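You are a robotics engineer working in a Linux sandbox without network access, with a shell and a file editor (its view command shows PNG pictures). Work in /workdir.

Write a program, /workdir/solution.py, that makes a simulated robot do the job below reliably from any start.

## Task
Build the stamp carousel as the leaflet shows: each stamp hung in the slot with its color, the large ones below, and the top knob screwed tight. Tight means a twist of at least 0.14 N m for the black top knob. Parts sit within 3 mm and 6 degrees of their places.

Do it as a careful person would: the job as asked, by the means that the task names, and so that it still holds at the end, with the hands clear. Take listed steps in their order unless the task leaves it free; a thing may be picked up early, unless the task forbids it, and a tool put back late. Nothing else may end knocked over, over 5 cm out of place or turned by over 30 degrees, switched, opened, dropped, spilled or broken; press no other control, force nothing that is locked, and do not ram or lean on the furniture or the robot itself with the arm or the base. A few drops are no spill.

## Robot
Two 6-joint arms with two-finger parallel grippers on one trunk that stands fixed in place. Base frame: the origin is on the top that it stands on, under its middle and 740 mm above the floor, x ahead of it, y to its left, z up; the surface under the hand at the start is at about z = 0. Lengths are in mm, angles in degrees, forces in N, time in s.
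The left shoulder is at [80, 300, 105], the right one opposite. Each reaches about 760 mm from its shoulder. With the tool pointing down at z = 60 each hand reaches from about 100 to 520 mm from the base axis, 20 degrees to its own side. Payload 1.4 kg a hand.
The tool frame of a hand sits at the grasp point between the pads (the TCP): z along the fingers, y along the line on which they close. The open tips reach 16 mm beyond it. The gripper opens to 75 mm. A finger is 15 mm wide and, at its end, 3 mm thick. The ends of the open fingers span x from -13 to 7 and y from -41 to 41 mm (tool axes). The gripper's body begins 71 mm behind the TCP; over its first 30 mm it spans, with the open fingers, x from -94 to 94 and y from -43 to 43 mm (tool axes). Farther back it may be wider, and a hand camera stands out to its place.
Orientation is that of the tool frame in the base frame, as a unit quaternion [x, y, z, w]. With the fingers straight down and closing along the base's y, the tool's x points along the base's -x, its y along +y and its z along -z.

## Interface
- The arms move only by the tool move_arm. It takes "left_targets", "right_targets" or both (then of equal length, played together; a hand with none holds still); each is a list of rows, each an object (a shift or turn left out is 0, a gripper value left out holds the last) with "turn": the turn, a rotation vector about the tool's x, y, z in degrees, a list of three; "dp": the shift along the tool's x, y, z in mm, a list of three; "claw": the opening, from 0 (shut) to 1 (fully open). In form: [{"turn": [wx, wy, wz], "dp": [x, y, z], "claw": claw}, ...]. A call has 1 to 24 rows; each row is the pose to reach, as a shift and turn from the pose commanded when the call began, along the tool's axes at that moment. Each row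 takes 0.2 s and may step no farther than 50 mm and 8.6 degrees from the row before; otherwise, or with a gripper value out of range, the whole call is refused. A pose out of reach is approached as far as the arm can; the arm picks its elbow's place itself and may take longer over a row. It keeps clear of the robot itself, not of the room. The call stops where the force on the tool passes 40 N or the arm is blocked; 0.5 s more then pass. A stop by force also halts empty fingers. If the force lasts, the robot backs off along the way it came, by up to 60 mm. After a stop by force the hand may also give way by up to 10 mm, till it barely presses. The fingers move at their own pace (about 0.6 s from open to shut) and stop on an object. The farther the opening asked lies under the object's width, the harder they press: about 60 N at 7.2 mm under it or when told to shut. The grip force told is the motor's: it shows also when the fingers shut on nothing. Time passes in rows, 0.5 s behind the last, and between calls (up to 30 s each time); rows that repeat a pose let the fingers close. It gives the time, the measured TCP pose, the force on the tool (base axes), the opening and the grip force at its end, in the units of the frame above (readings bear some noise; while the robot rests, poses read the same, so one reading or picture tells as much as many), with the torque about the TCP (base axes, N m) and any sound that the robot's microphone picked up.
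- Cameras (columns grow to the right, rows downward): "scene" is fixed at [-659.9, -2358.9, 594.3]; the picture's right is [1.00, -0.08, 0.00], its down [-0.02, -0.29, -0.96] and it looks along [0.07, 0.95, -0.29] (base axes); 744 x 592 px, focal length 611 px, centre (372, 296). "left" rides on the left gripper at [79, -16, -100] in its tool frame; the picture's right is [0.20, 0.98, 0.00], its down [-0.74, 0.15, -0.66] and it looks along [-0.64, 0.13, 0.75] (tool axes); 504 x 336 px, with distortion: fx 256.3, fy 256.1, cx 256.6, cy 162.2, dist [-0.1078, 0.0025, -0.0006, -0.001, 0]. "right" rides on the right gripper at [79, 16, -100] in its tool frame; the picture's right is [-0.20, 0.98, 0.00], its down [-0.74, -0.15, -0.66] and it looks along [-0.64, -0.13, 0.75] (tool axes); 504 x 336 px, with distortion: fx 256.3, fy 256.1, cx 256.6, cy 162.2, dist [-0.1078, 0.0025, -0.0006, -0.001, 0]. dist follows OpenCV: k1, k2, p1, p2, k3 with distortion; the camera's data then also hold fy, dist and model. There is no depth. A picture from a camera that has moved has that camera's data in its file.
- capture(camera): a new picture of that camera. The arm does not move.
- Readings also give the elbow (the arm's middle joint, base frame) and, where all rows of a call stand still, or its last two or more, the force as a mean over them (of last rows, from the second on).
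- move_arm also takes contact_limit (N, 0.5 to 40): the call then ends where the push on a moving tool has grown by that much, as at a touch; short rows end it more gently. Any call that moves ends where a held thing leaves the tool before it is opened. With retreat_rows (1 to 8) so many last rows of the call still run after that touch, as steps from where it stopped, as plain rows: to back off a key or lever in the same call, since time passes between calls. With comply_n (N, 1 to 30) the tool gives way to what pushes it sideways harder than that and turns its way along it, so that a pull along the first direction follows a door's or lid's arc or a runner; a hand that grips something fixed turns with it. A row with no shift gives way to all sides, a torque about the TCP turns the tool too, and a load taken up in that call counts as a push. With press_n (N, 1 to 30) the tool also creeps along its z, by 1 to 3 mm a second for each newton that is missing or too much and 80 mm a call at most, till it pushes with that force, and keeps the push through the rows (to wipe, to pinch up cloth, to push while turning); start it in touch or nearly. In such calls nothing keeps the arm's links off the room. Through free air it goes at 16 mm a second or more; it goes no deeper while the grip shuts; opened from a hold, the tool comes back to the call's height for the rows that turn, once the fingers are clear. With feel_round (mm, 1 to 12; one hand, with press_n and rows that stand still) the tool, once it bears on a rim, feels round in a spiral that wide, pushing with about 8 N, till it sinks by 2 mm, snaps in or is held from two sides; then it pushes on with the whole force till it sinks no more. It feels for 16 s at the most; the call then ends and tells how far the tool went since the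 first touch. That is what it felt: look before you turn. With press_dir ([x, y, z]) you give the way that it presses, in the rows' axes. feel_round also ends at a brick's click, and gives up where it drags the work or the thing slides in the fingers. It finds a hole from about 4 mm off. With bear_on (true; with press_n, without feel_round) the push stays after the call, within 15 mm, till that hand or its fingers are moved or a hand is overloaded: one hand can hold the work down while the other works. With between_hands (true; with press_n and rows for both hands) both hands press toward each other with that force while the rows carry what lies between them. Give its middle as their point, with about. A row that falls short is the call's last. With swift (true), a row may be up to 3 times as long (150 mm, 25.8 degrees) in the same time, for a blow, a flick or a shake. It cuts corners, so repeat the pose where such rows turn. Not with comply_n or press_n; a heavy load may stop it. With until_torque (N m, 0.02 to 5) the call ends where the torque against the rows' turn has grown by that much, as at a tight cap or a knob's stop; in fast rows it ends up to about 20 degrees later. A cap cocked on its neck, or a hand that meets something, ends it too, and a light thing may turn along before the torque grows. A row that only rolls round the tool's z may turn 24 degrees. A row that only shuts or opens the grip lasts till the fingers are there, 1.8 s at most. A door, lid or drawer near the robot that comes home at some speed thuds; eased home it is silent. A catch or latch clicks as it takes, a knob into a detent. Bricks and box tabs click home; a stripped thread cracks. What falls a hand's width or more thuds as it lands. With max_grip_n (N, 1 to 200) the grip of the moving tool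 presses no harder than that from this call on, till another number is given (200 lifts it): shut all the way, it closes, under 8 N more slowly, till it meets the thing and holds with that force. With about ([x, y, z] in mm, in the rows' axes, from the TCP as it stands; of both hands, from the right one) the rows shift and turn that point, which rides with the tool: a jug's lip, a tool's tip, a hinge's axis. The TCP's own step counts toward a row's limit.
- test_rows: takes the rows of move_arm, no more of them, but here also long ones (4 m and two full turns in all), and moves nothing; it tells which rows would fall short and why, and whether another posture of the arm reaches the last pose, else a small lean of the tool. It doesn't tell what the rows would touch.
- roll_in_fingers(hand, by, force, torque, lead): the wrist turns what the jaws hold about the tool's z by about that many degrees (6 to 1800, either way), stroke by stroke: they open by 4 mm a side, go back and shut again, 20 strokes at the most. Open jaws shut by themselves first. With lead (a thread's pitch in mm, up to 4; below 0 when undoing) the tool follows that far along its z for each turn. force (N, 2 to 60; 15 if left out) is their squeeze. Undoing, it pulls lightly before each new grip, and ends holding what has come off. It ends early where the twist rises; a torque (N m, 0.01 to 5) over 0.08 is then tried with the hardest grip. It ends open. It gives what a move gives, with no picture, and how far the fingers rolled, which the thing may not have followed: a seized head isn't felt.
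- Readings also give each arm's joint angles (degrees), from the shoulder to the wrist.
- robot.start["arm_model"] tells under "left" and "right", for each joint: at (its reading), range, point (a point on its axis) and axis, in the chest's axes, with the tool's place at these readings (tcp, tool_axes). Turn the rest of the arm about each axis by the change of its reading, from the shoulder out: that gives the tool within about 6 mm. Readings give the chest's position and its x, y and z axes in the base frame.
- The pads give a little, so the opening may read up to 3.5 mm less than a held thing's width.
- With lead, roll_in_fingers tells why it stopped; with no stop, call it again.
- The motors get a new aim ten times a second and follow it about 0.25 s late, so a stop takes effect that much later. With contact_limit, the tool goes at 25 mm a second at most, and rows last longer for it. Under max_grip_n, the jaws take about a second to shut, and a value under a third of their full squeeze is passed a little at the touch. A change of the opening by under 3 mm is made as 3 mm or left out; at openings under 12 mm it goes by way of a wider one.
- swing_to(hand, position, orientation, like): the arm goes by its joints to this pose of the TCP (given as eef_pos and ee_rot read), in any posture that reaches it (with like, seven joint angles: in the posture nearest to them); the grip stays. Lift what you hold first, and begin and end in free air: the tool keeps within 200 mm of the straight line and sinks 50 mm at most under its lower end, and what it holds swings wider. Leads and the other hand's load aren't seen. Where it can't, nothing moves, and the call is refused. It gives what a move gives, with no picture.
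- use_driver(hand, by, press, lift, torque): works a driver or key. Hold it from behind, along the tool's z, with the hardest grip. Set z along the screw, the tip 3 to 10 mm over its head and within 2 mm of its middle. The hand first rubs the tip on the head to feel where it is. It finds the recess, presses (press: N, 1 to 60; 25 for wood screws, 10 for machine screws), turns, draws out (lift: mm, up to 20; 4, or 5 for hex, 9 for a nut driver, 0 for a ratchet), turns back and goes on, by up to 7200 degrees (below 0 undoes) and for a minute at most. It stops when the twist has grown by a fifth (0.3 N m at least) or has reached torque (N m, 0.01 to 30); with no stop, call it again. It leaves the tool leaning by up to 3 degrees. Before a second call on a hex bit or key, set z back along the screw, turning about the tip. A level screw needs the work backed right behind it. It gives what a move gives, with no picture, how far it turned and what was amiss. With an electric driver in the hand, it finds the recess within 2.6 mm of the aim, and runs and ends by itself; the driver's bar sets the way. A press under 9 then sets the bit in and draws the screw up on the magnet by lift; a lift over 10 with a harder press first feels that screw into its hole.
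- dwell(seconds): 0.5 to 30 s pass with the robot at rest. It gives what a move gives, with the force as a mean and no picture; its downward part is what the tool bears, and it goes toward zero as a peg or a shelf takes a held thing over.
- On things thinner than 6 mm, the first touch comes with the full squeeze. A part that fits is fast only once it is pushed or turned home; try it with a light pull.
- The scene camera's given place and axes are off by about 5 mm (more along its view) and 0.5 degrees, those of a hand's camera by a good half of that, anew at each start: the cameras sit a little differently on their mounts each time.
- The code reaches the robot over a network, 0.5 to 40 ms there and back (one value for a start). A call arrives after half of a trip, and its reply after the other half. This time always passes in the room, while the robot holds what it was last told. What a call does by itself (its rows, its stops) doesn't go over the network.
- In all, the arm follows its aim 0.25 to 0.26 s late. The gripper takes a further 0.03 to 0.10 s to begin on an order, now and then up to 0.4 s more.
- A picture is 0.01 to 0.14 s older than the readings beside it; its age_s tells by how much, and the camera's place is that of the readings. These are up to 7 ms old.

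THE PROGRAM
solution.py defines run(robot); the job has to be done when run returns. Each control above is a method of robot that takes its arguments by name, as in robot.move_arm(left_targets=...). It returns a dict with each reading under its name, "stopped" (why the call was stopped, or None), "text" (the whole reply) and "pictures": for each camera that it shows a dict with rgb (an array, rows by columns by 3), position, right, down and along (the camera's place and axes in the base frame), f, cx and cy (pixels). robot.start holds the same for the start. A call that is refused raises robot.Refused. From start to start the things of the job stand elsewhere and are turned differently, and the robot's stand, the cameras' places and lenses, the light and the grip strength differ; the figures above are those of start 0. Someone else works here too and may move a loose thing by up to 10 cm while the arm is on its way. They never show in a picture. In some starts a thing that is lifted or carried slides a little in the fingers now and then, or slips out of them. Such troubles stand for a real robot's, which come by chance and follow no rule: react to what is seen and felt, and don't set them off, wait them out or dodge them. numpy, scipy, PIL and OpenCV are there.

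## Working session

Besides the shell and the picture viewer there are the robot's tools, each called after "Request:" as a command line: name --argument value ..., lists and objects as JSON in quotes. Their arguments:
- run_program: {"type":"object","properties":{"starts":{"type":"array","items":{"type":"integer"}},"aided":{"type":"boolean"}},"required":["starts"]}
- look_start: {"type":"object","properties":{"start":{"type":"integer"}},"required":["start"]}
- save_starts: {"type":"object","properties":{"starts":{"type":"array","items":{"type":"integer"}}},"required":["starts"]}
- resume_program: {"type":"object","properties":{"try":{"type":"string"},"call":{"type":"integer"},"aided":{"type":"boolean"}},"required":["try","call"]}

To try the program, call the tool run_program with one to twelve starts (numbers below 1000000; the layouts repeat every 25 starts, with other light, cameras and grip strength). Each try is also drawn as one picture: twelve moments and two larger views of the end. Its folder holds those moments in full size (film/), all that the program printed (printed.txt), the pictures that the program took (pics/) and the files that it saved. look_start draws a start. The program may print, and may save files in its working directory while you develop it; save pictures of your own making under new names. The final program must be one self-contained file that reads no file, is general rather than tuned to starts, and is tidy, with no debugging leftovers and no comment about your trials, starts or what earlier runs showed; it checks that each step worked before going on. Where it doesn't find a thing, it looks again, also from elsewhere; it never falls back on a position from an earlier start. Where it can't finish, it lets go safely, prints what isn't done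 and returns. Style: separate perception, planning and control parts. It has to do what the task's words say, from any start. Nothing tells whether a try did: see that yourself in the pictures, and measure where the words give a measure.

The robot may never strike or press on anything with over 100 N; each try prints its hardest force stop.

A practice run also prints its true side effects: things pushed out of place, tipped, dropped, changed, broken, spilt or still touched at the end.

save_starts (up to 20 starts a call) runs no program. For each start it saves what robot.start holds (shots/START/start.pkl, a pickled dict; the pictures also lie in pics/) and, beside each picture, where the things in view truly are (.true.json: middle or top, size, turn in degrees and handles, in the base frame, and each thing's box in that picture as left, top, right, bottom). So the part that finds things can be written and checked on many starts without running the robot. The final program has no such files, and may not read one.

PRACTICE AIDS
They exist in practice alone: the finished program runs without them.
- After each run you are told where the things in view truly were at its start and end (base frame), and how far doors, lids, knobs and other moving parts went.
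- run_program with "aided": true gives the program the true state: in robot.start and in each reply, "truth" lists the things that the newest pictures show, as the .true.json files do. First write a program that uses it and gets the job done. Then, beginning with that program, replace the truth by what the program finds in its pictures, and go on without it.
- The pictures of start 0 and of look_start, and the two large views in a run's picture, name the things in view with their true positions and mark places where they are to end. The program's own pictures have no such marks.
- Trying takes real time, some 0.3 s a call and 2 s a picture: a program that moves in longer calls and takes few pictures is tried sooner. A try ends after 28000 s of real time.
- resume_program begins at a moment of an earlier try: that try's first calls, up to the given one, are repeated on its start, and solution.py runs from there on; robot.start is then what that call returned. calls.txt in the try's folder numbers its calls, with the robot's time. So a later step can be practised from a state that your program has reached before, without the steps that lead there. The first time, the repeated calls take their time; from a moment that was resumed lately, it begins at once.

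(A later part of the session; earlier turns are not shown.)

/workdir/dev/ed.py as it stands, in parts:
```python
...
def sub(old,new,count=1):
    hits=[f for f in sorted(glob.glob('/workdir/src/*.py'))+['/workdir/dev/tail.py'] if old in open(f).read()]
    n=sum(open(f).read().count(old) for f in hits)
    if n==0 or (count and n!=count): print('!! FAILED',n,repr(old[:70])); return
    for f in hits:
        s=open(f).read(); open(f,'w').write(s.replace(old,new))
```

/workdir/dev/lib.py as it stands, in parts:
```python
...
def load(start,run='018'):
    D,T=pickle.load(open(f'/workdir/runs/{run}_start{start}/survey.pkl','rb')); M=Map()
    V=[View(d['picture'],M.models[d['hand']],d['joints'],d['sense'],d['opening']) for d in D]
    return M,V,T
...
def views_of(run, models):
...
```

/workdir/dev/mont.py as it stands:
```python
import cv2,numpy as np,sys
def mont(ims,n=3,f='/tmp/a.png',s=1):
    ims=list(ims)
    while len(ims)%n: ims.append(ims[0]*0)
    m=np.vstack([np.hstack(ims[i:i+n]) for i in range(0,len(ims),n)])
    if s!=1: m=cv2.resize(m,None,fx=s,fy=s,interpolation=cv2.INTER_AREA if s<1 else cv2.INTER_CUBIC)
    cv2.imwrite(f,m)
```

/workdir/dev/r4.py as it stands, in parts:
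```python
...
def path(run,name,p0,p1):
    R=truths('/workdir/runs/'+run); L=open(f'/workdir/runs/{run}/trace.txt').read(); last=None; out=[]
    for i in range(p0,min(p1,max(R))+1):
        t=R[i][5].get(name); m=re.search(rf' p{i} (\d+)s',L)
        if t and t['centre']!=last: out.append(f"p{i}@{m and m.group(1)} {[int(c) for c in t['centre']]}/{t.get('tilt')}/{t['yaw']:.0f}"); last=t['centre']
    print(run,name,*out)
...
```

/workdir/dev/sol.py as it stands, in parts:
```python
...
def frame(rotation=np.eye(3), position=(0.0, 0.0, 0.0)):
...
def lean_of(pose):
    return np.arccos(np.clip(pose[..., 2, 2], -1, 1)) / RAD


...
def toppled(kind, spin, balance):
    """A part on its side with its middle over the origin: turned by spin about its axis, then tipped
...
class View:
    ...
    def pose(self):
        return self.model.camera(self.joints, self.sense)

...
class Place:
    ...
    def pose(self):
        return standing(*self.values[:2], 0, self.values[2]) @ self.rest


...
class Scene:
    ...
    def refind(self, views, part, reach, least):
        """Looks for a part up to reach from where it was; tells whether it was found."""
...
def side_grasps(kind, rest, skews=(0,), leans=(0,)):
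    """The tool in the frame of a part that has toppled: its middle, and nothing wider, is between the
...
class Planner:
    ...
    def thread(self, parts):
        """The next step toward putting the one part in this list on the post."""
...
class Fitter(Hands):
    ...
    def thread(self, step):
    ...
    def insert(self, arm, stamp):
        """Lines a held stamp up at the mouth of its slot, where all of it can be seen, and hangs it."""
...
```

```bash
cd /workdir && cat src/l_skills.py
```

```text
# ======================================================================================
# Control: what the hands can do. Each skill checks its result and raises Trouble otherwise.
# ======================================================================================

class Hands:
    """Moving, looking, taking and leaving."""

    def __init__(self, robot):
        self.robot, self.scene = robot, Scene()
        self.arms = {hand: Arm(robot, hand, model) for hand, model in self.scene.map.models.items()}
        self.planner, self.active = Planner(self.scene, self.arms), None

    def look(self, arm, reply=None):
        picture = (reply or self.robot.capture(camera=arm.hand))["pictures"][arm.hand]
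        return View(picture, arm.model, arm.joints, arm.sense, arm.opening)

    def drive(self, arm, joints, end):
        if arm is not self.active:
            self.active = arm
            arm.synchronize()
        route = self.planner.route(arm, joints) if joint_room(joints) > 0.5 else None
        if route is None:
            raise Trouble("no clear way")
        arm.follow(route, end=end)

    def park(self, arm):
        if abs(arm.joints - parked(arm.hand)).max() > 6:
            self.drive(arm, parked(arm.hand), "roughly")

    def travel(self, arm, tool, end="rest"):
        """Brings the tool to a pose through free air, with the other arm out of the way."""
        self.park(self.arms[OTHER[arm.hand]])
        self.planner.last = (arm.hand, tool)
        self.drive(arm, arm.model.joints(tool), end)

    def look_from(self, hand, tool):
        arm = self.arms[hand]
        if arm.opening > 2 * SHUT:
            arm.grip(SHUT)
        self.travel(arm, tool, "roughly")
        return self.look(arm)

    def look_closely(self, point, facing=None):
        """A close picture of a point, each time from another side."""
        view = self.look_from(*self.planner.close_look(point, facing))
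        self.planner.shun()
        return view

    def has_hold(self, arm, part):
        return -3.5 < arm.opening - GRIPS[part.kind].width < (5.5 if lean_of(part.pose) > 45 else 3.5)

    def close_on(self, arm, part, pose):
        """Grips the part that is at this pose."""
        grip = GRIPS[part.kind]
        arm.grip(0, grip.force)
        if not self.has_hold(arm, part):
            arm.grip(grip.narrow_opening)
            raise Trouble(f"the fingers missed the {part}")
        offset = inverse(arm.pose) @ pose
        part.place = Attached(arm, shifted(offset, apply(offset, [grip.height * UP])[0] * [0, -1, 0]))
        part.fitted, arm.friction.payload = False, grip.weight

    def look_at_held(self, arm, part, shape=None):
        """A picture in which the part's seat in the fingers has been measured anew."""
        view = self.look(arm)
        if not self.has_hold(arm, part):
            raise Trouble(f"the {part} left the fingers")
        if not part.askew:
            self.scene.measure_held(view, part, shape)
        return view

    def release(self, arm, opening):
        self.scene.settle(self.scene.held_by(arm))
        arm.friction.payload = 0.0
        arm.grip(opening)

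    def notice_loss(self, arm):
        """Tells whether the arm has just lost what it held."""
        part = self.scene.held_by(arm)
        if part and not self.has_hold(arm, part):
            self.release(arm, GRIPS[part.kind].narrow_opening)
            return True
        return False

    @contextmanager
    def way_out(self, arm, *poses):
        """Leaves a narrow place through these poses if something goes wrong in it."""
        try:
            yield
        except Trouble:
            if self.notice_loss(arm):
                poses = [shifted(arm.pose, max(poses[-1][2, 3] - arm.pose[2, 3], 15) * UP)]
            arm.slide(*poses, end="roughly")
            raise

    def look_down_way(self, arm, tool, way):
        """Looks at the table under the tool's pose from as high on the way up as shows it."""
        slant, rise = WAYS[way][:2]
        poses = lifted(tool, slant, np.linspace(rise, min(rise, 27), 4))
        sights = apply(inverse(poses @ arm.model.mount), [tool[:3, 3] * [1, 1, 0]])[:, 0]
        arm.slide(poses[np.argmax(np.r_[-sights[:-1, 1] < 0.56 * sights[:-1, 2], True])], speed=20)
        return self.look(arm)

    def confirm(self, view, part):
        """The pose of a resting part in this picture; if it is not there, it is sought in it."""
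        self.scene.review(view, skip=part)
        pose = part.pose if view.model.hides(view.joints, part.centre) else self.scene.measure(view, part)
        if pose is None:
            part.lost = not self.scene.refind([view], part, 125, 0.66)
            raise Trouble(f"the {part} is not where it was")
        return pose

    def confirm_from_elsewhere(self, part):
        """Checks on a part that the taking arm will hide from its own camera, if any hand can see it."""
        try:
            view = self.look_closely(part.centre)
        except Trouble:
            return
        self.confirm(view, part)

    def take(self, step):
        arm, part = self.arms[step.hand], step.part
        slant, rise = WAYS[step.way][:2]
        if arm.model.hides(arm.model.joints(lifted(step.pose @ step.grasp, slant, np.array([20, rise]))), part.centre).any():
            self.confirm_from_elsewhere(part)
        arm.grip(GRIPS[part.kind].opening)
        self.travel(arm, lifted(step.pose @ step.grasp, slant, rise), "roughly")
        pose = self.confirm(self.look_down_way(arm, step.pose @ step.grasp, step.way), part)
        if gap(pose, step.pose)[1] > 25:
            raise Trouble(f"the {part} faces another way")
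        tool = pose @ step.grasp
        self.planner.last = (arm.hand, tool)
        part.taken.append((arm.hand, step.grasp))
        with self.way_out(arm, lifted(tool, slant, rise)):
            arm.assure(lifted(tool, slant, rise * DOWN_AND_UP))
            arm.slide(lifted(tool, slant, min(rise, 20)), tool)
            if gap(arm.pose, tool)[0] > 2:
                arm.slide(tool)
            if gap(arm.pose, tool)[0] > (8 if part.lying else 4.5):
                raise Trouble(f"the fingers did not get round the {part}")
            self.close_on(arm, part, pose)
            arm.slide(lifted(tool, slant, rise), speed=16, end="roughly")
        self.look_at_held(arm, part)

    def leave(self, step):
        arm, part = self.arms[step.hand], step.part
        slant, rise = WAYS[step.way][:2]
        self.travel(arm, lifted(step.pose @ step.grasp, slant, rise), "roughly")
        self.scene.review(self.look_at_held(arm, part))
        if self.scene.is_taken(step.pose[:3, 3], room=part.shape.radius + 4):
            raise Trouble("the place is not free")
        tool = min((step.pose @ turn @ inverse(part.place.offset) for turn in standing(0, 0, 0, [0, 180])),
                   key=lambda tool: gap(tool, arm.pose)[1])
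        self.planner.last = (arm.hand, tool)
        with self.way_out(arm, lifted(tool, slant, rise)):
            arm.assure(lifted(tool, slant, rise * DOWN_AND_UP))
            arm.slide(lifted(tool, slant, rise), lifted(tool, slant, 8), speed=16, end="roughly")
            arm.slide(shifted(tool, -2 * UP), speed=4, end="touch")
            if part.pose[2, 3] > step.pose[2, 3] + 3:
                raise Trouble(f"the {part} did not come down to the table")
            self.release(arm, GRIPS[part.kind].opening)
            self.confirm(self.look_down_way(arm, tool, step.way), part)
        arm.slide(lifted(tool, slant, rise), speed=20, end="roughly")

    def push(self, step):
        """Sets the fingertips down behind a toppled part and pushes it on, each time in another way.
        The part then has to be sought."""
        arm, part = self.arms[step.hand], step.part
        start, end = part.pose @ step.grasp, step.pose @ step.grasp
        way = [shifted(end, hover_over(part)), shifted(start, hover_over(part)), start, end]
        arm.grip(PUSH_OPENING)
        self.travel(arm, way[0])
        self.planner.last = (arm.hand, start)
        arm.assure(np.concatenate([between(a, b, np.linspace(0, 1, 6)) for a, b in zip(way, way[1:])]))
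        with self.way_out(arm, way[0]):
            arm.slide(way[1], start)
            part.place, part.lost = Place(between(part.pose, step.pose, [0.7])[0], part.place.rest), True
            arm.push_through(arm.joints_along(between(start, end, np.linspace(0, 1, 20)[1:])), contact_limit=18)
        self.planner.shun()
        arm.slide(between(start, end, [0.9])[0], way[0], end="roughly")


class Fitter(Hands):
    """Putting parts on the post, hanging stamps and screwing the knob."""

    def __init__(self, robot):
        super().__init__(robot)
        self.post_shifts = {hand: np.zeros(2) for hand in SIDES}

    def feel_for_post(self, arm, part, tool_at):
        """Stirs the part lightly on the post's tip, each time where the post is likeliest, until it slips on."""
        spots = self.scene.pose[:2, 3] + self.post_shifts[arm.hand] + table_grid((-9, 9.1), (-9, 9.1), 0.5)[..., :2]
        odds = (1 + np.sum((spots - spots.mean((0, 1))) ** 2, -1) / 5) ** -1.5
        spiral = (direction(np.arange(0, 721, 45)) * np.linspace(0, 4, 17)[:, None] + 2.5 * arm.behind)[:, :2]
        for attempt in range(24):
            spot = spots[least(-cv2.GaussianBlur(odds, (0, 0), 2))]
            arm.slide(tool_at(spot, POST_TOP + 8), tool_at(spot, POST_TOP + 3), speed=5)
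            tried = part.pose[:2, 3]
            arm.slide(tool_at(spot, POST_TOP), *(tool_at(spot + shift, POST_TOP - 6) for shift in spiral),
                      tool_at(spot + spiral[0], POST_TOP - 9), speed=2.5, end="push")
            caught = part.pose[2, 3] < POST_TOP - 1.2 and self.is_caught(arm, part)
            if caught and (part.kind != "knob" or self.takes_thread(arm, part)):
                self.post_shifts[arm.hand] = part.pose[:2, 3] - self.scene.pose[:2, 3]
                return
            odds *= 1 - 0.65 * np.exp(-np.sum((spots - tried) ** 2, -1) / 5)
            arm.slide(tool_at(spot, POST_TOP + 8), speed=5, end="touch")
            self.look_at_held(arm, part)
        raise Trouble(f"the {part} did not go on the post")

    def is_caught(self, arm, part):
        """Whether the post keeps the part from being moved sideways."""
        middle, reached = arm.pose, []
        for shift in (6, -6):
            arm.slide(middle @ standing(0, shift), speed=4, end="push")
            reached.append(part.pose[:3, 3])
        arm.slide(shifted(middle, np.mean(reached, 0) - (middle @ part.place.offset)[:3, 3]), speed=4, end="touch")
        return np.linalg.norm(reached[0] - reached[1]) < 6

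    def takes_thread(self, arm, knob):
        """Gives the knob a first turn; tells whether the thread then holds it against a light pull."""
        self.screw(arm, knob, knob.pose, -55, 5)
        start = arm.pose
        arm.slide(shifted(start, 7 * UP), speed=3, end="push")
        arm.relax()
        return arm.pose[2, 3] - start[2, 3] < 3.5

    def lower(self, arm, part, lowest):
        """Leads a part down the post. Lest it jam, the hand keeps a little behind, and more so after a jam."""
        goal, jams = shifted(arm.pose, arm.behind), 0
        while jams < 3:
            height = part.pose[2, 3]
            drop = min(height - lowest + 1, 12 + POST_TOP - height, 45)
            goal[2, 3] = arm.pose[2, 3] - drop
            arm.slide(goal, speed=7, end="touch")
            miss = arm.pose[:3, 3] - goal[:3, 3]
            if miss[2] > 7:
                jams += 1
                goal = shifted(goal, arm.behind * (-3 if jams == 2 else 1) + (miss[2] + 4) * UP)
                arm.slide(goal, speed=5, end="touch")
            elif height - drop < lowest:
                return
            else:
                goal = shifted(goal, miss / 2)

    def thread(self, step):
        arm, part, yaw, lowest = self.arms[step.hand], step.part, yaw_of(step.pose), step.pose[2, 3]

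        def tool_at(spot, height):
            return standing(*spot, height, yaw) @ inverse(part.place.offset)

        self.travel(arm, tool_at(self.scene.pose[:2, 3], POST_HOVER))
        self.look_at_held(arm, part)
        above = arm.pose
        with self.way_out(arm, above):
            self.feel_for_post(arm, part, tool_at)
            if part.kind == "knob":
                above = shifted(arm.pose, 25 * UP)
            else:
                self.lower(arm, part, lowest)
                self.look_at_held(arm, part)
                if part.pose[2, 3] > min(lowest + 15, POST_TOP - 8):
                    raise Trouble(f"the {part} sticks on the post")
            self.release(arm, GRIPS[part.kind].opening)
            if part.kind not in WHEELS:
                part.fitted = self.scene.measure_threaded(self.look(arm), part)
        arm.slide(above, speed=20, end="roughly")

    def inspect(self, part):
        """Looks whether a part that was let go on the post sits at its place."""
        for attempt in range(3):
            view = self.look_closely(part.centre)
            self.scene.review(view)
            part.fitted = (self.scene.measure_wheel if part.kind in WHEELS else self.scene.measure_threaded)(view, part)
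            if part.fitted:
                return
        part.lost = True
        raise Trouble(f"the {part} is not on the post")

    def slot_tool(self, stamp, out, up):
        """The tool's pose at which the held stamp is that far out of its slot and above its seat."""
        return self.scene.seat_of(stamp, out, up) @ inverse(stamp.place.offset)

    def look_at_slot(self, arm, stamp, out, up):
        """The twist from its seat to the stamp that is held about there, as a new picture shows them."""
        wheel = self.scene.wheel_for(stamp)
        view = self.look_at_held(arm, stamp, hung_shape(wheel.kind, out, up))
        if not self.scene.measure_wheel(view, wheel) and out > 0:
            raise Trouble("the wheel is not to be seen")
        return self.scene.miss_of(stamp)

    def hang(self, step):
        arm = self.arms[step.hand]
        self.travel(arm, self.slot_tool(step.part, *SLOT_HOVER), "roughly")
        self.insert(arm, step.part)

    def insert(self, arm, stamp):
        """Lines a held stamp up at the mouth of its slot, where all of it can be seen, and hangs it."""
        play = neck_play(self.scene.wheel_for(stamp).kind)
        with self.way_out(arm, self.slot_tool(stamp, *SLOT_HOVER)):
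            for attempt in range(4):
                arm.slide(self.slot_tool(stamp, SLOT_MOUTH, play))
                miss = self.look_at_slot(arm, stamp, SLOT_MOUTH, play)
                if stamp.reversed:
                    stamp.note_label(0)
                    raise Trouble(f"the label of the {stamp} faces inward")
                if abs(miss[0]) > 25 or abs(miss[5]) > 30:
                    raise Trouble(f"the slot of the {stamp} is elsewhere")
                if abs(miss[0]) < 4 and abs(miss[5]) < 8:
                    break
        with self.way_out(arm, self.slot_tool(stamp, SLOT_MOUTH, play), self.slot_tool(stamp, *SLOT_HOVER)):
            arm.slide(*(self.slot_tool(stamp, *where) for where in ((SLOT_MOUTH - 8, play), (5, play), SLOT_END)),
                      speed=5, end="touch")
        self.seat(arm, stamp)

    def seat(self, arm, stamp):
        """Sets down a stamp that is held over the end of its slot, and looks how it hangs."""
        play = neck_play(self.scene.wheel_for(stamp).kind)
        with self.way_out(arm, *(self.slot_tool(stamp, *where) for where in ((5, play), (SLOT_MOUTH, play), SLOT_HOVER))):
            miss = self.look_at_slot(arm, stamp, *SLOT_END)
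            if abs(miss[0]) > 5 or abs(miss[1]) > 9:
                raise Trouble(f"the {stamp} is not in its slot")
            arm.slide(self.slot_tool(stamp, SLOT_END[0], 3), self.slot_tool(stamp, SLOT_END[0], 0), speed=3, end="touch")
        self.release(arm, GRIPS[stamp.kind].narrow_opening)
        arm.slide(shifted(arm.pose, 28 * UP), end="roughly")
        try:
            view = self.look_from(*self.planner.side_look(stamp))
        except Trouble:
            view = self.look(arm)
        self.check_hung(view, stamp)

    def check_hung(self, view, stamp):
        """Tells whether the picture shows a stamp in its slot, and notes if it hangs well there."""
        seen = self.scene.measure_wheel(view, self.scene.wheel_for(stamp)) and self.scene.measure_hung(view, stamp)
        miss = self.scene.miss_of(stamp)
        straight = max(-miss[1] / 1.9, abs(miss[5]) / 3.6) < 1 + 0.15 * stamp.reseated
        stamp.fitted = seen and straight and not stamp.reversed
        return seen

    def turn(self, step):
        """Takes hold of a hanging stamp, leads the wheel round by it, and hangs it anew."""
        arm, stamp, wheel = self.arms[step.hand], step.part, self.scene.wheel_for(step.part)

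        def grasp():
            return frame(self.scene.seat_of(stamp)[:3, :3], stamp.pose[:3, 3]) @ step.grasp

        arm.grip(GRIPS[stamp.kind].narrow_opening)
        self.travel(arm, shifted(grasp(), 28 * UP))
        if not self.check_hung(self.look(arm), stamp):
            stamp.lost = not any(self.check_hung(self.look_closely(stamp.centre), stamp) for attempt in range(2))
            raise Trouble(f"the {stamp} was not to be seen in its slot")
        if stamp.fitted and not step.angle:
            return
        stamp.reseated += not step.angle
        with self.way_out(arm, shifted(grasp(), 28 * UP)):
            arm.slide(shifted(grasp(), 20 * UP), grasp())
            self.close_on(arm, stamp, stamp.pose)
        post, angles = self.scene.pose, np.linspace(0, step.angle, int(abs(step.angle) / 5) + 1)
        turns = post @ standing(0, 0, 0, angles) @ inverse(post)
        arc = turns @ self.slot_tool(stamp, *SLOT_LEAD) if step.angle else ()
        try:
            arm.slide(*arc, turns[-1] @ self.slot_tool(stamp, *SLOT_END), speed=12, end="touch")
        finally:
            turned_by = heading(stamp.centre - post[:3, 3]) - self.planner.slot_heading(stamp)
            wheel.place.offset = standing(0, 0, 0, turned_by) @ wheel.place.offset
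            free = self.planner.has_passage(arm.hand, wheel, self.planner.slot_heading(stamp))
            (self.insert if free else self.seat)(arm, stamp)

    def screw(self, arm, knob, pose, angle, pace):
        """Turns the knob held at this pose, pace degrees a row; tells the angle made and if it resisted."""
        start, before = inverse(knob.place.offset), yaw_of(knob.pose)
        angles = np.linspace(0, angle, int(abs(angle) / pace) + 2)[1:]
        poses = standing(*pose[:2, 3], pose[2, 3] - 1 + PITCH * angles / 360, before + angles) @ start
        try:
            arm.push_through(arm.joints_along(poses), until_torque=0.17)
            resisted = False
        except Stopped:
            resisted = True
        return wrap(yaw_of(knob.pose) - before), resisted

    def twist_harder(self, arm, knob, idle):
        """Leans on the knob in small steps; tells the torque beyond that of turning it freely."""
        start, torque = knob.pose, 0.0
        for angle in np.arange(1.5, 16, 1.5):
            arm.push_through(arm.joints_along((start @ standing(0, 0, 0, -angle) @ inverse(knob.place.offset))[None]))
            torque = max(torque, arm.torque - idle)
            if torque > 0.25:
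                break
        return torque

    def tighten(self, knob):
        """Screws the knob down stroke by stroke until it resists with more than the torque asked for."""
        step, grip = self.planner.stroke(knob), GRIPS["knob"]
        if step.cost == np.inf:
            raise Trouble("no hand can turn the knob")
        arm, idle = self.arms[step.hand], []
        arm.grip(grip.narrow_opening)
        self.travel(arm, shifted(standing(*knob.pose[:3, 3]) @ step.grasp, 28 * UP), "roughly")
        arm.slide(standing(*knob.pose[:3, 3]) @ step.grasp)
        while not knob.tight and len(idle) < 70:
            with self.way_out(arm, shifted(arm.pose, 28 * UP)):
                if not self.scene.measure_threaded(self.look(arm), knob):
                    knob.fitted = False
                    raise Trouble("the knob is not to be seen")
                pose = standing(*knob.pose[:3, 3])
                arm.slide(pose @ step.grasp)
                self.close_on(arm, knob, pose)
                try:
                    pace = 7 if pose[2, 3] > SEATS["knob"] + 3 else 3
                    angle, resisted = self.screw(arm, knob, pose, step.angle, pace)
                    if resisted and self.has_hold(arm, knob):
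                        torque = self.twist_harder(arm, knob, np.median(idle or [0.14]))
                        knob.tight = torque > 0.19 and pose[2, 3] < SEATS["knob"] + 3
                    idle.append(arm.torque if not resisted else np.median(idle or [0.14]))
                    arm.relax()
                finally:
                    self.release(arm, grip.narrow_opening)
                    knob.fitted = True
            if not knob.tight:
                arm.slide(*pose @ standing(0, 0, 0, np.linspace(angle, 0, 12)) @ step.grasp, speed=38)
        arm.slide(shifted(arm.pose, 28 * UP), end="roughly")
```

```bash
cd /workdir && cat dev/col1.py; cat dev/lib.py; cat dev/tail.py; cat src/f_find.py
```

```text
from lib import *
run='/workdir/runs/084_start859'
fs=sorted(glob.glob(run+'/st/*.pkl'),key=lambda f:int(os.path.basename(f)[:-4])); print([os.path.basename(f) for f in fs[-5:]])
job=pickle.load(open(fs[-1],'rb')); sc=job.scene
V=[v for v in views_of(run,sc.map.models) if v.index>177]
P=np.array([[225,0,13.]]); ims=[]
for v in V:
    loc=apply(inverse(v.pose),P); p=v.project(loc)[0]
    if loc[0,2]>0 and 20<p[0]<484 and 20<p[1]<316 and np.linalg.norm(loc)<430:
        im=draw(v,[],(p[0]-35,p[1]-35,70,70),3); cv2.putText(im,f'{v.index} {np.linalg.norm(loc):.0f}',(2,14),0,.5,(0,255,255)); ims.append(im)
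sheet(ims[:18],6)
import glob,pickle,os,sys
import numpy as np
np.set_printoptions(precision=2,suppress=True,linewidth=170)
for _f in sorted(glob.glob('/workdir/src/[a-y]_*.py')): exec(compile(open(_f).read(),_f,'exec'))
from mont import mont
def draw(view,items,box=None,s=4,flip=True):
    im=np.clip((view.rgb[...,::-1]/255)**.8*255,0,255).astype(np.uint8)
    if box is None: x0,y0,w,h=0,0,504,336
    else: x0,y0,w,h=[int(b) for b in box]
    im=cv2.warpAffine(im,np.array([[s,0,-x0*s],[0,s,-y0*s]],float),(int(w*s),int(h*s)),flags=cv2.INTER_CUBIC)
    for shape,pose,col in items:
        for p in outline(view,shape,pose).pixels:
            cv2.circle(im,tuple(np.rint((p-[x0,y0])*s*16).astype(int)),16 if s>2 else 6,col,-1,cv2.LINE_AA,4)
    return cv2.rotate(im,cv2.ROTATE_180) if flip else im
def around(view,shape,pose,size=330,pad=10):
    p=np.concatenate([view.project(apply(pose,s.points)) for s in shape.solids+shape.marks]); c=(p.min(0)+p.max(0))/2; w=int((p.max(0)-p.min(0)).max()+2*pad)
    return cv2.resize(draw(view,[(shape,pose,(255,255,0))],(c[0]-w/2,c[1]-w/2,w,w),size/w),(size,size))
def load(start,run='018'):
    D,T=pickle.load(open(f'/workdir/runs/{run}_start{start}/survey.pkl','rb')); M=Map()
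    V=[View(d['picture'],M.models[d['hand']],d['joints'],d['sense'],d['opening']) for d in D]
    return M,V,T
def sheet(ims,cols,name='/tmp/a.png'):
    ims=list(ims)
    while len(ims)%cols: ims.append(np.zeros_like(ims[0]))
    cv2.imwrite(name,np.vstack([np.hstack(ims[i:i+cols]) for i in range(0,len(ims),cols)]))
class _Rec: pass
sys.modules['sol']=sys.modules[__name__]
def picture(run,index):
    import json
    fs=[f for f in sorted(glob.glob(run+'/pics/*.png'),key=lambda f:int(f.split('/')[-1].split('_')[0])) if not f.split('/')[-1].startswith('000')]
    L=open(run+'/trace.txt').read().splitlines(); last=int(L[-1].split()[1][1:]); index+=max(0,len([f for f in fs if 'scene' not in f])-last) if 'p0' in L[0] and not L[0].startswith('[0 ') else 0
    f=fs[index-1]; d=json.load(open(f[:-3]+'json')); d['rgb']=cv2.imread(f)[...,::-1]; return d
def records(pattern,names=None):
    for run in sorted(glob.glob(f'/workdir/runs/{pattern}')):
        if not os.path.exists(run+'/rec.pkl'): continue
        f=open(run+'/rec.pkl','rb')
        while True:
            try: name,index,hand,joints,sense,opening,S,k,flag,truth=pickle.load(f)
            except EOFError: break
            if names and name not in names: continue
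            for q in S.parts: q.shape=SHAPES[q.kind]
            yield dict(run=run,name=name,index=index,S=S,part=S.parts[k],flag=flag,truth=truth,view=lambda a=(run,index),b=(S.map.models[hand],joints,sense,opening):View(picture(*a),*b))
def true_of(T,p):
    n={'large wheel':'large stamp wheel','small wheel':'small stamp wheel'}.get(p.kind,str(p))
    return T.get(n) or next((t for k,t in T.items() if all(w in k for w in str(p).split())),None)
def views_of(run, models):
    f = open(run + '/views.pkl', 'rb'); out = []
    while True:
        try: index, hand, joints, sense, opening, truth = pickle.load(f)
        except EOFError: return out
        if index: pic = picture(run, index)
        else:
            import json; pic = json.load(open(f'{run}/pics/000_{hand}.json')); pic['rgb'] = cv2.imread(f'{run}/pics/000_{hand}.png')[..., ::-1]
        v = View(pic, models[hand], joints, sense, opening); v.truth, v.index = truth, index; out.append(v)


# ---- development tail ----
import pickle as _pk, time as _tm, os as _os, sys as _sys
np.set_printoptions(precision=1, suppress=True, linewidth=170)
class _Rec:
    def __init__(s, robot): s._r = robot; s.start = robot.start; s.Refused = robot.Refused; s.n = 0; s.pics = 0; s.clock = 0; s.truth = {}; s.pairs = {}
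    def __getattr__(s, n):
        if n.startswith('__'): raise AttributeError(n)
        def f(**k):
            r = getattr(s._r, n)(**k); s.n += 1; s.pics += n == 'capture'; s.clock = r.get('clock', s.clock)
            now = {t['name']: t for t in r.get('truth') or []}; s.truth.update(now)
            for name, t in now.items():
                w = now.get(name.split()[0] + ' stamp wheel')
                if w and name.endswith('stamp'): s.pairs[name] = (t, w)
            if VERBOSE and n == 'move_arm': _log('       reply', {x: r[x] for x in r if x.endswith('force') and x.split('_')[0] + '_targets' in k or ' ' in x and 'joint' not in x and 'chest' not in x})
            for x in r:
                if 'leant' in x: _log('   LEANT', x); print('LEANT', s.n, x)
            for x in r:
                if 'out of reach' in x and n == 'move_arm': _log('   SHORT', x[:60], r[x][:200]); _pk.dump((s.n, k, s.before, {y: r[y] for y in r if y != 'pictures'}, s.cmd), open('short.pkl', 'ab'))
            if n != 'test_rows': s.before = {y: r[y] for y in r if 'joint' in y}
            if r.get('stopped'): _log('   STOP', r['stopped'][:150])
            snd = {x: r[x] for x in r if 'sound' in x or 'heard' in x}
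            if snd: _log('   SOUND', snd)
            return r
        return f
    def __getstate__(s): return {}
_R = None; _F = open('trace.txt', 'w')
def _log(*a): print(f'[{_R.n} p{_R.pics} {_R.clock:.0f}s]', *a, file=_F, flush=True)
def _wrap(cls, name, pre=None, post=None):
    f = getattr(cls, name)
    def g(s, *a, **k):
        if pre: pre(s, *a, **k)
        r = f(s, *a, **k)
        if post: post(r, s, *a, **k)
        return r
    setattr(cls, name, g)
def _tilt(g): return np.arctan2(-g[2, 0], -g[2, 2]) / RAD
def _state(job):
    lenses, job.lenses = job.lenses, {h: copy.copy(v) for h, v in job.lenses.items()}
    for v in job.lenses.values(): v.rgb = v.light = None
    _os.makedirs('st', exist_ok=True); _pk.dump(job, open(f'st/{_R.n}.pkl', 'wb')); job.lenses = lenses
_wrap(Job, 'advance', lambda s, *a: _state(s)); _wrap(Job, 'tighten', lambda s, *a: _state(s))
_wrap(Job, 'perform', lambda s, st: _log(st.action.upper(), st.hand, st.part, f'cost {st.cost:.1f}', '' if st.grasp is None else f'tilt {_tilt(st.grasp):.0f} way {st.way} ang {st.angle}', '' if st.pose is None else st.pose[:3, 3]))
_wrap(Job, 'look_round', None, lambda r, s, v: _log('round', len(v), s.planner.hands, [(str(p), p.pose[:2, 3]) for p in s.scene.parts]))
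_wrap(Planner, 'side_look', None, lambda r, s, p: _log('  side look', r[0], f'tilt {_tilt(r[1]):.0f} aside {wrap(heading(-r[1][:3, 2]) - s.slot_heading(p)):.0f}'))
_wrap(Job, 'look_closely', lambda s, p, f=None: _log('  close look', p))
_wrap(Job, 'survey', None, lambda r, s, v: _log('SURVEY', *[f'{p}{p.pose[:2, 3].round()}{yaw_of(p.pose):.0f}/{p.label:.1f}' for p in s.scene.parts], s.scene.missing()))
for _n in ('read_label', 'search', 'inspect'): _wrap(Job, _n, lambda s, p, _n=_n: _log(_n.upper(), p))
_wrap(Job, 'close_on', None, lambda r, s, a, p, pose: _log('  width', a.opening))
_wrap(Job, 'look_at_slot', None, lambda r, s, a, p, *o: _log('  slot', r))
_wrap(Job, 'is_caught', lambda s, a, p: _log('  tapped in', p.pose[:3, 3] - s.scene.pose[:3, 3]), lambda r, s, a, p: _log('  caught', r, p.pose[:3, 3] - s.scene.pose[:3, 3]))
_wrap(Job, 'takes_thread', None, lambda r, s, a, p: _log('  thread holds', r, p.pose[:3, 3] - s.scene.pose[:3, 3]))
_wrap(Job, 'lower', None, lambda r, s, a, p, l: _log('  lowered', p.pose[:3, 3] - s.scene.pose[:3, 3], l))
_wrap(Job, 'screw', None, lambda r, s, a, k, *x: _log('  screw', r, k.pose[:3, 3] - s.scene.pose[:3, 3], a.torque))
_wrap(Job, 'twist_harder', None, lambda r, s, a, k, idle: _log('  twist', r, idle))
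_wrap(Job, 'release', lambda s, a, o: _log('  release at', s.scene.held_by(a).pose[:3, 3] - s.scene.pose[:3, 3]))
_wrap(Planner, 'shun', lambda s, *a: _sys.exc_info()[1] and _log('  TROUBLE', _sys.exc_info()[1]))
_fits = []
_fs = fit_shape
def fit_shape(*a, **k):
    r = _fs(*a, **k); _fits.append(r); del _fits[:-20]; return r
def _best(): return f'sup {max((f.support for f in _fits), default=0):.2f} n {_fits[-1].samples if _fits else 0} x{len(_fits)}'
def _held(s, v, p, *a): _fits.clear(); s._o = p.place.offset
_wrap(Scene, 'measure_held', _held, lambda r, s, v, p, *a: _log('  held', r, _best(), to_twist(inverse(s._o) @ p.place.offset), f'label {p.label:.1f}', _err(p)))
_wrap(Scene, 'measure', lambda *a: _fits.clear(), lambda r, s, v, p: _log('  seen', _best(), r is not None and to_twist(inverse(p.pose) @ r), f'label {p.label:.1f}'))
_wrap(Scene, 'measure_wheel', _held, lambda r, s, v, p: _log('  wheel', r, _best(), p.place.offset[:3, 3], f'yaw {yaw_of(p.pose):.1f} lean {lean_of(p.pose):.1f}'))
_wrap(Scene, 'measure_hung', lambda *a: _fits.clear(), lambda r, s, v, p: _log('  hung', r, p.color, _best(), s.miss_of(p), _hungerr(s, p)))
_wrap(Scene, 'measure_threaded', lambda *a: _fits.clear(), lambda r, s, v, p: _log('  threaded', r, _best(), (p.pose - s.pose)[:3, 3]))
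_wrap(Scene, 'refind', lambda s, v, p, *a: setattr(s, '_p', p.pose), lambda r, s, v, p, *a: _log('  refind', p, a, r, (p.pose - s._p)[:2, 3], f'{wrap(yaw_of(p.pose) - yaw_of(s._p)):.0f} label {p.label:.1f} lean {lean_of(p.pose):.0f}', (_true(p) or {}).get('tilt')))
_wrap(Scene, 'discover', None, lambda r, s, v, kinds, st, least: len(kinds) > 1 and _log('  discover', len(v), least, s.missing(), [x[:2].round() for x in r[:3]]))
def _true(p):
    n = {'large wheel': 'large stamp wheel', 'small wheel': 'small stamp wheel'}.get(p.kind, str(p))
    return _R.truth.get(n) or next((t for k, t in _R.truth.items() if all(w in k for w in str(p).split())), None)
def _slid(r, a, *poses, speed=10, end='rest'):
    if VERBOSE:
        job = _JOB[0]; p = job.scene.held_by(a)
        _log('     slide', end, 'miss', (a.pose - poses[-1])[:3, 3], 'part', p and (p.pose - job.scene.pose)[:3, 3], 'strain', a.strain)
_wrap(Arm, 'slide', None, _slid)
_JOB = []
_wrap(Arm, '_rows', lambda a, c: setattr(_R, 'cmd', (a.hand, a.command.copy(), np.array(c))))
def _assured(a, poses):
    try: _as(a, poses); ok = True
    except Trouble as e:
        ok = False; raise
    finally: _pk.dump((ok, _R.cmd), open('assure.pkl', 'ab'))
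_as = Arm.assure; Arm.assure = _assured
_wrap(Job, "build", lambda s: _JOB.append(s))
def _halt(s, *a):
    if UNTIL and _R.n > UNTIL: raise SystemExit
_wrap(Job, 'advance', _halt)
VERBOSE = _os.path.exists('/workdir/dev/VERBOSE'); UNTIL = int(open('/workdir/dev/UNTIL').read()) if _os.path.exists('/workdir/dev/UNTIL') else 0
def _err(p):
    t = _true(p)
    return f"yawerr {wrap(yaw_of(p.pose) - t['yaw']):.0f} lean {lean_of(p.pose):.0f}/{t['tilt']}" if t and p.kind in STAMPS else ''
def _hungerr(s, p):
    t, w = _true(p), _true(s.wheel_for(p))
    if not (t and w): return ''
    d = np.subtract(t['centre'], w['centre']); n = WHEELS[s.wheel_for(p).kind]
    return f"TRUE yaw {wrap(t['yaw'] - 90 - w['yaw'], 360 / n[1]):.0f} out {np.hypot(*d[:2]) - n[0] + SEAT_INSET:.1f}"
_REC = []
_DROPS = open('/workdir/dev/DROP').read().split(',') if _os.path.exists('/workdir/dev/DROP') else []
def _drop(r, s, st):
    k = next((d for d in _DROPS if d.strip() in str(st.part)), None)
    if k and lean_of(st.pose) < 45:
        _DROPS.remove(k); a = s.arms[st.hand]; rng = np.random.default_rng(_R.n)
        try: a.slide(a.pose @ frame(rot(0, rng.uniform(-20, 20)) @ rot(1, rng.choice([-15, 20]))))
        except Trouble: pass
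        _log('DROP', st.part); s.release(a, 50); raise Trouble('dropped')
_wrap(Job, 'take', None, _drop)
def _verdict(job):
    T = dict(_R.truth); T.update({t['name']: t for t in _R.capture(camera='scene').get('truth') or []}); out = []
    if not T: return
    base = T['large stamp wheel']['centre']
    for n, z in (('long wooden sleeve', 50.5), ('large stamp wheel', 98), ('short wooden sleeve', 135.5), ('small stamp wheel', 173), ('brass collar', 192), ('black top knob', 211.5)):
        if n not in T: out.append('?' + n); continue
        d = np.subtract(T[n]['centre'], [*base[:2], z])
        if np.linalg.norm(d) > 2.5: out.append(f'!{n} {d}')
    for p in job.scene.parts:
        if p.kind in STAMPS:
            if str(p) not in _R.pairs: out.append('?' + str(p)); continue
            t, tw = _R.pairs[str(p)]; n = WHEELS[job.scene.wheel_for(p).kind]
            d = np.subtract(t['centre'], tw['centre']); a = heading(d) - tw['yaw']; a -= wrap(a, 360 / n[1])
            y = wrap(t['yaw'] - 90 - tw['yaw'] - a); o = np.hypot(*d[:2]) - n[0] + SEAT_INSET
            out.append(('!' + str(p) + ' ' if abs(y) > 6 or abs(o) > 3 else '') + f"{y:.0f}/{o:.1f}/{p.color[:2]}{a % 360 * n[1] / 360:.0f}")
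    print('VERDICT', ' '.join(out))
_wrap(Job, 'finish', None, lambda r, s: _verdict(s))
def _look(r, s, arm, reply=None): r.index = _R.pics if reply is None else 0; r.opening = arm.opening; r.truth = dict(_R.truth); _pk.dump((r.index, arm.hand, r.joints, r.sense, r.opening, r.truth), open('views.pkl', 'ab'))
_wrap(Hands, 'look', None, _look)
def _record(name):
    def pre(s, v, p, *a):
        kept, s.map.sightings = s.map.sightings, []
        shapes = [q.shape for q in s.parts]
        for q in s.parts: q.shape = None
        with open('rec.pkl', 'ab') as f: _pk.dump((name, v.index, v.model.hand, v.joints, v.sense, v.opening, s, s.parts.index(p), bool(a and a[0]), v.truth), f)
        s.map.sightings = kept
        for q, sh in zip(s.parts, shapes): q.shape = sh
    _wrap(Scene, name, pre)
for _n in ('measure_held', 'measure_wheel', 'measure_hung', 'measure', 'measure_threaded'): _record(_n)
_run = run
def run(robot):
    global _R
    _R = _Rec(robot); t0 = _tm.time()
    try:
        if RESUME:
            global UNTIL
            path = next(p for p in RESUME.split(',') if p.split('/')[0].split('_')[1] == _os.getcwd().split('_')[-1]).replace('/', '/st/')
            job = _pk.load(open(f'/workdir/runs/{path}.pkl', 'rb')); job.robot = _R; _R.n = int(_os.path.basename(path))
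            if UNTIL: UNTIL += _R.n
            for a in job.arms.values(): a.robot = _R
            for p in job.scene.parts: p.__dict__.setdefault('taken', [])
            job.__dict__.setdefault('active', None); job.__dict__.setdefault('focus', None); job.planner.__dict__.setdefault('wanted', None); _JOB.append(job)
            Job.begin = lambda s: None
            if not job.scene.one('large wheel').resting: Job.make_room = lambda s: None
            try: job.build()
            except (Unfinished, Trouble) as reason: print(f"Stopping: {reason}.")
            job.finish()
        else: _run(_R)
    except SystemExit: pass
    except Exception:
        import traceback; open('crash.txt', 'w').write(traceback.format_exc()); print('CRASH', *traceback.format_exc().splitlines()[-4:])
    finally: print(f'calls {_R.n} pics {_R.pics} clock {_R.clock:.0f} real {_tm.time() - t0:.0f} cpu {_tm.process_time():.0f}')
_wrap(Job, 'look_along_rim', lambda s, k: _log('AUDIT', k), lambda r, s, k: _log('AUDITED', [str(p) for p in s.scene.all_of(k) if not p.fitted]))
_wrap(Job, 'push', lambda s, st: _log('  push from', st.part.pose[:3, 3], 'lean', lean_of(st.part.pose), 'by', (st.pose - st.part.pose)[:2, 3], 'axis', st.part.pose[:2, 2], 'tool z', (st.part.pose @ st.grasp)[:3, 2]))
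if _os.path.exists('/workdir/dev/EXP'): exec(open('/workdir/dev/EXP').read())


# ======================================================================================
# Perception: searching pictures for parts and reading their colors
# ======================================================================================

def table_grid(x, y, step):
    """Points (rows x columns x 3) on the table between these bounds."""
    return np.stack(np.meshgrid(np.arange(*x, step), np.arange(*y, step), [0.0], indexing="ij"), -1)[:, :, 0]


def peaks(grid, merit, apart, least):
    """The grid's points where the merit is the highest within so many steps, best first."""
    merit = merit.astype(np.float32)
    top = (merit >= cv2.dilate(merit, np.ones((2 * apart + 1,) * 2))) & (merit > least)
    return grid[top][np.argsort(-merit[top])]


def disc_sums(values, weights, radius):
    """Over a disc around each cell: the weighted sum, the weights' sum and the area."""
    disc = cv2.getStructuringElement(cv2.MORPH_ELLIPSE, (2 * int(radius) + 1,) * 2).astype(np.float32)
    return np.array([cv2.filter2D(np.float32(cells), -1, disc, borderType=cv2.BORDER_CONSTANT)
                     for cells in (values * weights, weights)] + [np.full(values.shape, disc.sum())])


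def find_wheel(view, kind, grid):
    """The best fit of a wheel anywhere on the table, even if the camera's place is known badly."""
    radius, slots = WHEELS[kind]
    cells = radius / (grid[1, 0, 0] - grid[0, 0, 0])
    pixels, distance = view.locate(grid)
    shade, shown = np.log(view.sample(pixels)[..., 2] + 10), view.shows(pixels) & (distance < 750)
    disc = disc_sums(shade, shown, cells)
    rim = disc_sums(shade, shown, 1.25 * cells) - disc
    contrast = disc[0] / np.maximum(disc[1], 1) - rim[0] / np.maximum(rim[1], 1)
    angles, fits = np.arange(0, 360, 2.5), []
    for spot in peaks(grid, contrast * (disc[1] > 0.55 * disc[2]) * (rim[1] > 0.4 * rim[2]), int(cells), 0.22)[:2]:
        pixels = view.locate(spot + direction(angles) * [[[radius - DOT_INSET]], [[radius - 12]]])[0]
        shade, shown = view.sample(pixels).min(-1), view.shows(pixels)
        wave = np.sum(shown * (np.median(shade) - shade) * np.exp(1j * slots * angles * RAD))
        pose = inverse(view.pose) @ standing(*spot, np.angle(wave, deg=True) / slots)
        fits.append(fit_shape(view, SHAPES[kind], pose, (15, 15, 25, 4, 4, 6), (9, 7, 5, 3, 2, 1.5)))
    return max((fit for fit in fits if fit.support > 0.8 and fit.samples > 120), key=lambda fit: fit.support,
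               default=None)


def blob_spots(views, grid, height, radius):
    """Places over which the pictures show a patch unlike what lies this far around it, best first."""
    total, weight = np.zeros((2,) + grid.shape[:2])
    for view in views:
        pixels, distance = view.locate(grid + height * UP)
        near = view.shows(pixels, border=8) & (distance < 700)
        pixels, distance = pixels[near], distance[near]
        stretch = np.sqrt(1 + np.sum(((pixels - view.centre) / view.focal) ** 2, 1))
        around = pixels + circle(radius, count=8)[:, None, :2] * (view.focal[0] * stretch / distance)[:, None]
        soft = cv2.GaussianBlur(np.log(view.rgb + 10), (0, 0), 0.075 * radius)
        contrast = np.sort(np.linalg.norm(view.sample(around, soft) - view.sample(pixels, soft), axis=-1), 0)[2]
        trust = np.minimum(1, (400 / distance) ** 2)
        total[near] += trust * contrast / (contrast + 0.4)
        weight[near] += trust
    return peaks(grid, cv2.GaussianBlur(total / (weight + 0.5), (0, 0), 0.06 * radius), int(radius / 4), 0.12)


def align(views, shape, poses, reach):
    """Of these poses, each shifted over the table by up to reach, the one that best meets edges."""
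    shifts = box(*[np.linspace(-reach, reach, int(reach) + 1)] * 2, [0])
    total, weight = np.zeros((2, len(poses), len(shifts)))
    for view in views:
        back = inverse(view.pose)
        for number, pose in enumerate(poses):
            line = outline(view, shape, back @ pose, spacing=3)
            if len(line.points) > 10:
                middle = apply(back @ pose, line.points).mean(0)
                pixels = line.pixels + (view.project(middle + shifts @ back[:3, :3].T) - view.project(middle))[:, None]
                step = np.clip(500 / middle[2], 1.2, 3) * line.normals
                contrast = np.linalg.norm(view.sample(pixels + step) - view.sample(pixels - step), axis=-1)
                shown = view.shows(pixels)
                total[number] += np.sum(shown * contrast / (contrast + 25), 1)
                weight[number] += shown.sum(1)
    number, best = np.unravel_index(np.argmax(total / (weight + 10)), total.shape)
    return shifted(poses[number], shifts[best])


def trial(views, kind, spot, rest):
    """How well (0 to 1) the pictures agree on a part of this kind near the spot, and its place."""
    shape = SHAPES[kind]
    if lean_of(rest) > 45:
        pose = align(views, shape, standing(*spot, np.arange(0, 360, 12)) @ rest, 20)
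        pose = align(views, shape, pose @ inverse(rest) @ standing(0, 0, 0, np.arange(-9, 10, 3)) @ rest, 4)
    else:
        pose = align(views, shape, [standing(*spot)], 30 if kind == "foot" else 14)
        if kind in STAMPS:
            pose = align(views, shape, pose @ standing(0, 0, 0, np.arange(0, 180, 15)), 4)
    slack, reaches = (4, (7, 5, 3, 2, 1.5)) if kind == "foot" else (1.5, (3, 2, 1.5))
    fits = [fit_shape(view, shape, inverse(view.pose) @ pose, (slack, slack, 1, 0.3, 0.3, 5), reaches, pivot=inverse(rest))
            for view in views]
    weights = np.minimum([fit.samples for fit in fits], 70)
    return weights @ [fit.support for fit in fits] / (weights.sum() + 8), Place(pose, rest)


def sight_quality(view, cameras, points, border=22):
    """How well (0 to 1) each camera pose shows each point, with the lens and mask of this view."""
    local = apply(inverse(cameras), points)
    distance = np.linalg.norm(local, axis=-1)
    steep = (cameras[:, None, 2, 3] - points[:, 2]) / distance
    shown = view.shows(view.project(local), border) & (local[..., 2] > 20)
    return shown * np.minimum(1, (420 / distance) ** 2) * np.clip(steep / 0.6, 0, 1)


def patch_color(view, points, least=0.99):
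    """The median color at points of the base frame; NaN if too few of them are shown."""
    pixels = view.locate(points)[0]
    shown = view.shows(pixels)
    return np.median(view.sample(pixels[shown]), 0) if shown.mean() >= least else np.full(3, np.nan)


def handle_color(view, kind, pose):
    radius, bottom = STAMPS[kind][2:]
    return patch_color(view, apply(pose, box(*[(-0.4 * radius, 0, 0.4 * radius)] * 2, (bottom + 5, bottom + 10))))


def dot_colors(view, kind, pose):
    """The colors of a wheel's dots, free of the cast that the white between them has."""
    radius, slots = WHEELS[kind]
    patch = circle(3.5, PLATE_TOP, 8, (radius - DOT_INSET, 0))
    colors = np.array([patch_color(view, apply(pose @ turn, patch))
                       for turn in standing(0, 0, 0, np.arange(2 * slots) * 180 / slots)])
    whites = colors[1::2][np.isfinite(colors[1::2, 0])]
    return colors[::2] * 220 / (np.median(whites, 0) if len(whites) else np.nan)


def color_distances(colors, names):
    """How unlike each color is to each named one, whatever the brightness; 0 where none was seen."""
    both = np.vstack([colors, [COLORS[name] for name in names]])
    chroma = both - both.mean(1, keepdims=True)
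    tints = chroma / (np.linalg.norm(chroma, axis=1) + 0.15 * both.max(1) + 3)[:, None]
    return np.nan_to_num(np.linalg.norm(tints[:len(colors), None] - tints[len(colors):], axis=2))


def median_color(colors):
    colors = np.reshape(colors, (-1, 3))
    colors = colors[np.isfinite(colors[:, 0])]
    return np.median(colors, 0) if len(colors) else np.full(3, np.nan)


def name_colors(colors, palette):
    """A different name of the palette for each color."""
    return [palette[index] for index in linear_sum_assignment(color_distances(colors, palette) ** 2)[1]]


def shows_block(view, shape, pose):
    """Whether enough of a stamp's block is in sight to tell how it is turned."""
    return bool(np.sum(outline(view, shape, pose).paints != "handle") >= 35)


def label_evidence(view, kind, pose):
    """The log odds that an upright stamp has its label on the block's -y side, from the side that is in view.
    The label is bluer than wood, such as that at the ends of the same face, and its print makes it uneven."""
    half_length, half_width = STAMPS[kind][:2]
    local = inverse(view.pose) @ pose
    eye = inverse(local)[:3, 3]
    points = box(np.linspace(-1, 1, 41) * half_length, [np.sign(eye[1]) * half_width], range(6, 12))
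    pixels, along = view.project(apply(local, points)), abs(points[:, 0]) / half_length
    shown = view.without([apply(local, hull) for hull in SHAPES[kind].bulk if hull[0, 2] > FLARE_TOP], 0).shows(pixels)
    middle, ends = shown & (along < 0.76), shown & (along > 0.94)
    if middle.sum() < 112 or lean_of(pose) > 25:
        return 0.0
    colors = view.sample(pixels) + 4
    blueness, shade = np.log(colors[:, 2] / colors[:, 0]), np.log(colors[middle].sum(1))
    face = np.median(blueness[middle])
    wood = np.median(blueness[ends]) if ends.sum() > 5 else face - 0.05
    unevenness = np.std(shade - points[middle] @ np.linalg.lstsq(points[middle], shade, rcond=None)[0])
    odds = 24 * face + 27 * (face - wood) + 5.8 * np.log(unevenness + 0.01) + 27
    pixels_high = abs(unit(eye)[1]) * 10 * view.focal[0] / np.linalg.norm(eye)
    return -np.sign(eye[1]) * np.clip(odds, -15, 15) * np.clip(pixels_high / 3 - 0.45, 0, 1)
```

```bash
cd /workdir && cat dev/ed.py; python3 - <<'E'
import sys; sys.path.insert(0,'/workdir/dev')
from ed import sub
sub('''         "knob": [toppled("knob", 0, balance) for balance in (10, 20)] + [frame(rot(1, 180), 29.3 * UP)]}''',
'''         "collar": [frame(rot(1, 90), (-SHAPES["collar"].middle, 0, SHAPES["collar"].radius))],
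         "knob": [toppled("knob", 0, balance) for balance in (10, 20)] + [frame(rot(1, 180), 29.3 * UP)]}''')
sub('''                parts, plan = [part], self.planner.clear_away
                break''','''                parts, plan = [part], plan if part.kind == "collar" else self.planner.clear_away
                break''')
E
cd dev && cat > col2.py <<'E'
from lib import *
import time
run='/workdir/runs/084_start859'
job=pickle.load(open(run+'/st/782.pkl','rb')); sc=job.scene
c=sc.one('collar'); print(c.pose[:3,3],c.lost)
V=[v for v in views_of(run,sc.map.models) if v.index>177]
print([v.index for v in V])
for n in (3,):
    t=time.time(); print(sc.refind(V[:n],c,220,0.7),c.pose[:3,3],lean_of(c.pose),c.pose[:3,2],time.time()-t)
print(len(side_grasps('collar',c.place.rest)),len(side_grasps('collar',c.place.rest,SKEWS,LEANS)))
st=job.planner.thread([c]); print(st.cost,st.action,st.hand,st.way); print(st.grasp)
E
python3 col2.py; tail -30 /workdir/runs/084_start859/trace.txt | cut -c1-200
```

```text
import glob
def sub(old,new,count=1):
    hits=[f for f in sorted(glob.glob('/workdir/src/*.py'))+['/workdir/dev/tail.py'] if old in open(f).read()]
    n=sum(open(f).read().count(old) for f in hits)
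    if n==0 or (count and n!=count): print('!! FAILED',n,repr(old[:70])); return
    for f in hits:
        s=open(f).read(); open(f,'w').write(s.replace(old,new))
[264.53  37.86   0.  ] True
[178, 179, 180, 181, 182, 183, 184, 185, 186, 187, 188, 189, 190, 191, 192, 193, 194, 195, 196, 197, 198, 199, 200, 201, 202, 203, 204, 205, 206, 207, 208, 209, 210, 211, 212, 213, 214, 215, 216, 217, 218, 219, 220, 221, 222, 223, 224, 225, 226, 227, 228, 229, 230, 231, 232, 233, 234, 235, 236, 237, 238, 239, 240, 241]
False [264.53  37.86   0.  ] 0.0 [0. 0. 1.] 1.4168305397033691
14 70
0.8873532709603407 take left 0
[[-0.75 -0.17  0.63 -5.97]
 [-0.13  0.98  0.11 -1.05]
 [-0.64  0.   -0.77 18.58]
 [ 0.    0.    0.    1.  ]]
[811 p187 1754s]   refind collar (240, 0.66) False [0. 0.] 0 label 0.0 lean 0 None
[811 p187 1754s]   close look [175.5 102.5  20. ]
[813 p188 1756s]   refind collar (240, 0.66) False [0. 0.] 0 label 0.0 lean 0 None
[813 p188 1756s]   close look [175.5 -26.8  20. ]
[815 p189 1758s]   refind collar (240, 0.66) False [0. 0.] 0 label 0.0 lean 0 None
[815 p189 1758s]   close look [298.5 -66.8  20. ]
[817 p190 1760s]   refind collar (240, 0.66) False [0. 0.] 0 label 0.0 lean 0 None
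[869 p209 1867s] round 32 ['left', 'right'] [('large wheel', array([331. , 139.8])), ('small wheel', array([331.3, 140.9])), ('foot', array([330. , 140.1])), ('knob', array([156. ,  80.9])), ('large g
[869 p209 1867s]   refind collar (500, 0.66) False [0. 0.] 0 label 0.0 lean 0 None
[869 p209 1867s]   TROUBLE the collar was not found
[869 p209 1867s] SEARCH collar
[880 p212 1901s]   refind collar (220, 0.7) False [0. 0.] 0 label 0.0 lean 0 90
[892 p215 1932s]   refind collar (220, 0.7) False [0. 0.] 0 label 0.0 lean 0 90
[892 p215 1932s]   close look [264.5  37.9  20. ]
[894 p216 1939s]   refind collar (240, 0.66) False [0. 0.] 0 label 0.0 lean 0 90
[894 p216 1939s]   close look [264.5  37.9  20. ]
[896 p217 1942s]   refind collar (240, 0.66) False [0. 0.] 0 label 0.0 lean 0 90
[896 p217 1942s]   close look [374.5  37.9  20. ]
[898 p218 1944s]   refind collar (240, 0.66) False [0. 0.] 0 label 0.0 lean 0 90
[898 p218 1944s]   close look [298.5 142.5  20. ]
[900 p219 1947s]   refind collar (240, 0.66) False [0. 0.] 0 label 0.0 lean 0 90
[900 p219 1947s]   close look [175.5 102.5  20. ]
[902 p220 1950s]   refind collar (240, 0.66) False [0. 0.] 0 label 0.0 lean 0 90
[902 p220 1950s]   close look [175.5 -26.8  20. ]
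[904 p221 1952s]   refind collar (240, 0.66) False [0. 0.] 0 label 0.0 lean 0 90
[904 p221 1952s]   close look [298.5 -66.8  20. ]
[906 p222 1954s]   refind collar (240, 0.66) False [0. 0.] 0 label 0.0 lean 0 90
[958 p241 2063s] round 32 ['left', 'right'] [('large wheel', array([331. , 139.9])), ('small wheel', array([331.3, 140.9])), ('foot', array([330. , 140.1])), ('knob', array([155.9,  81. ])), ('large g
[958 p241 2063s]   refind collar (500, 0.66) False [0. 0.] 0 label 0.0 lean 0 90
[958 p241 2063s]   TROUBLE the collar was not found
```

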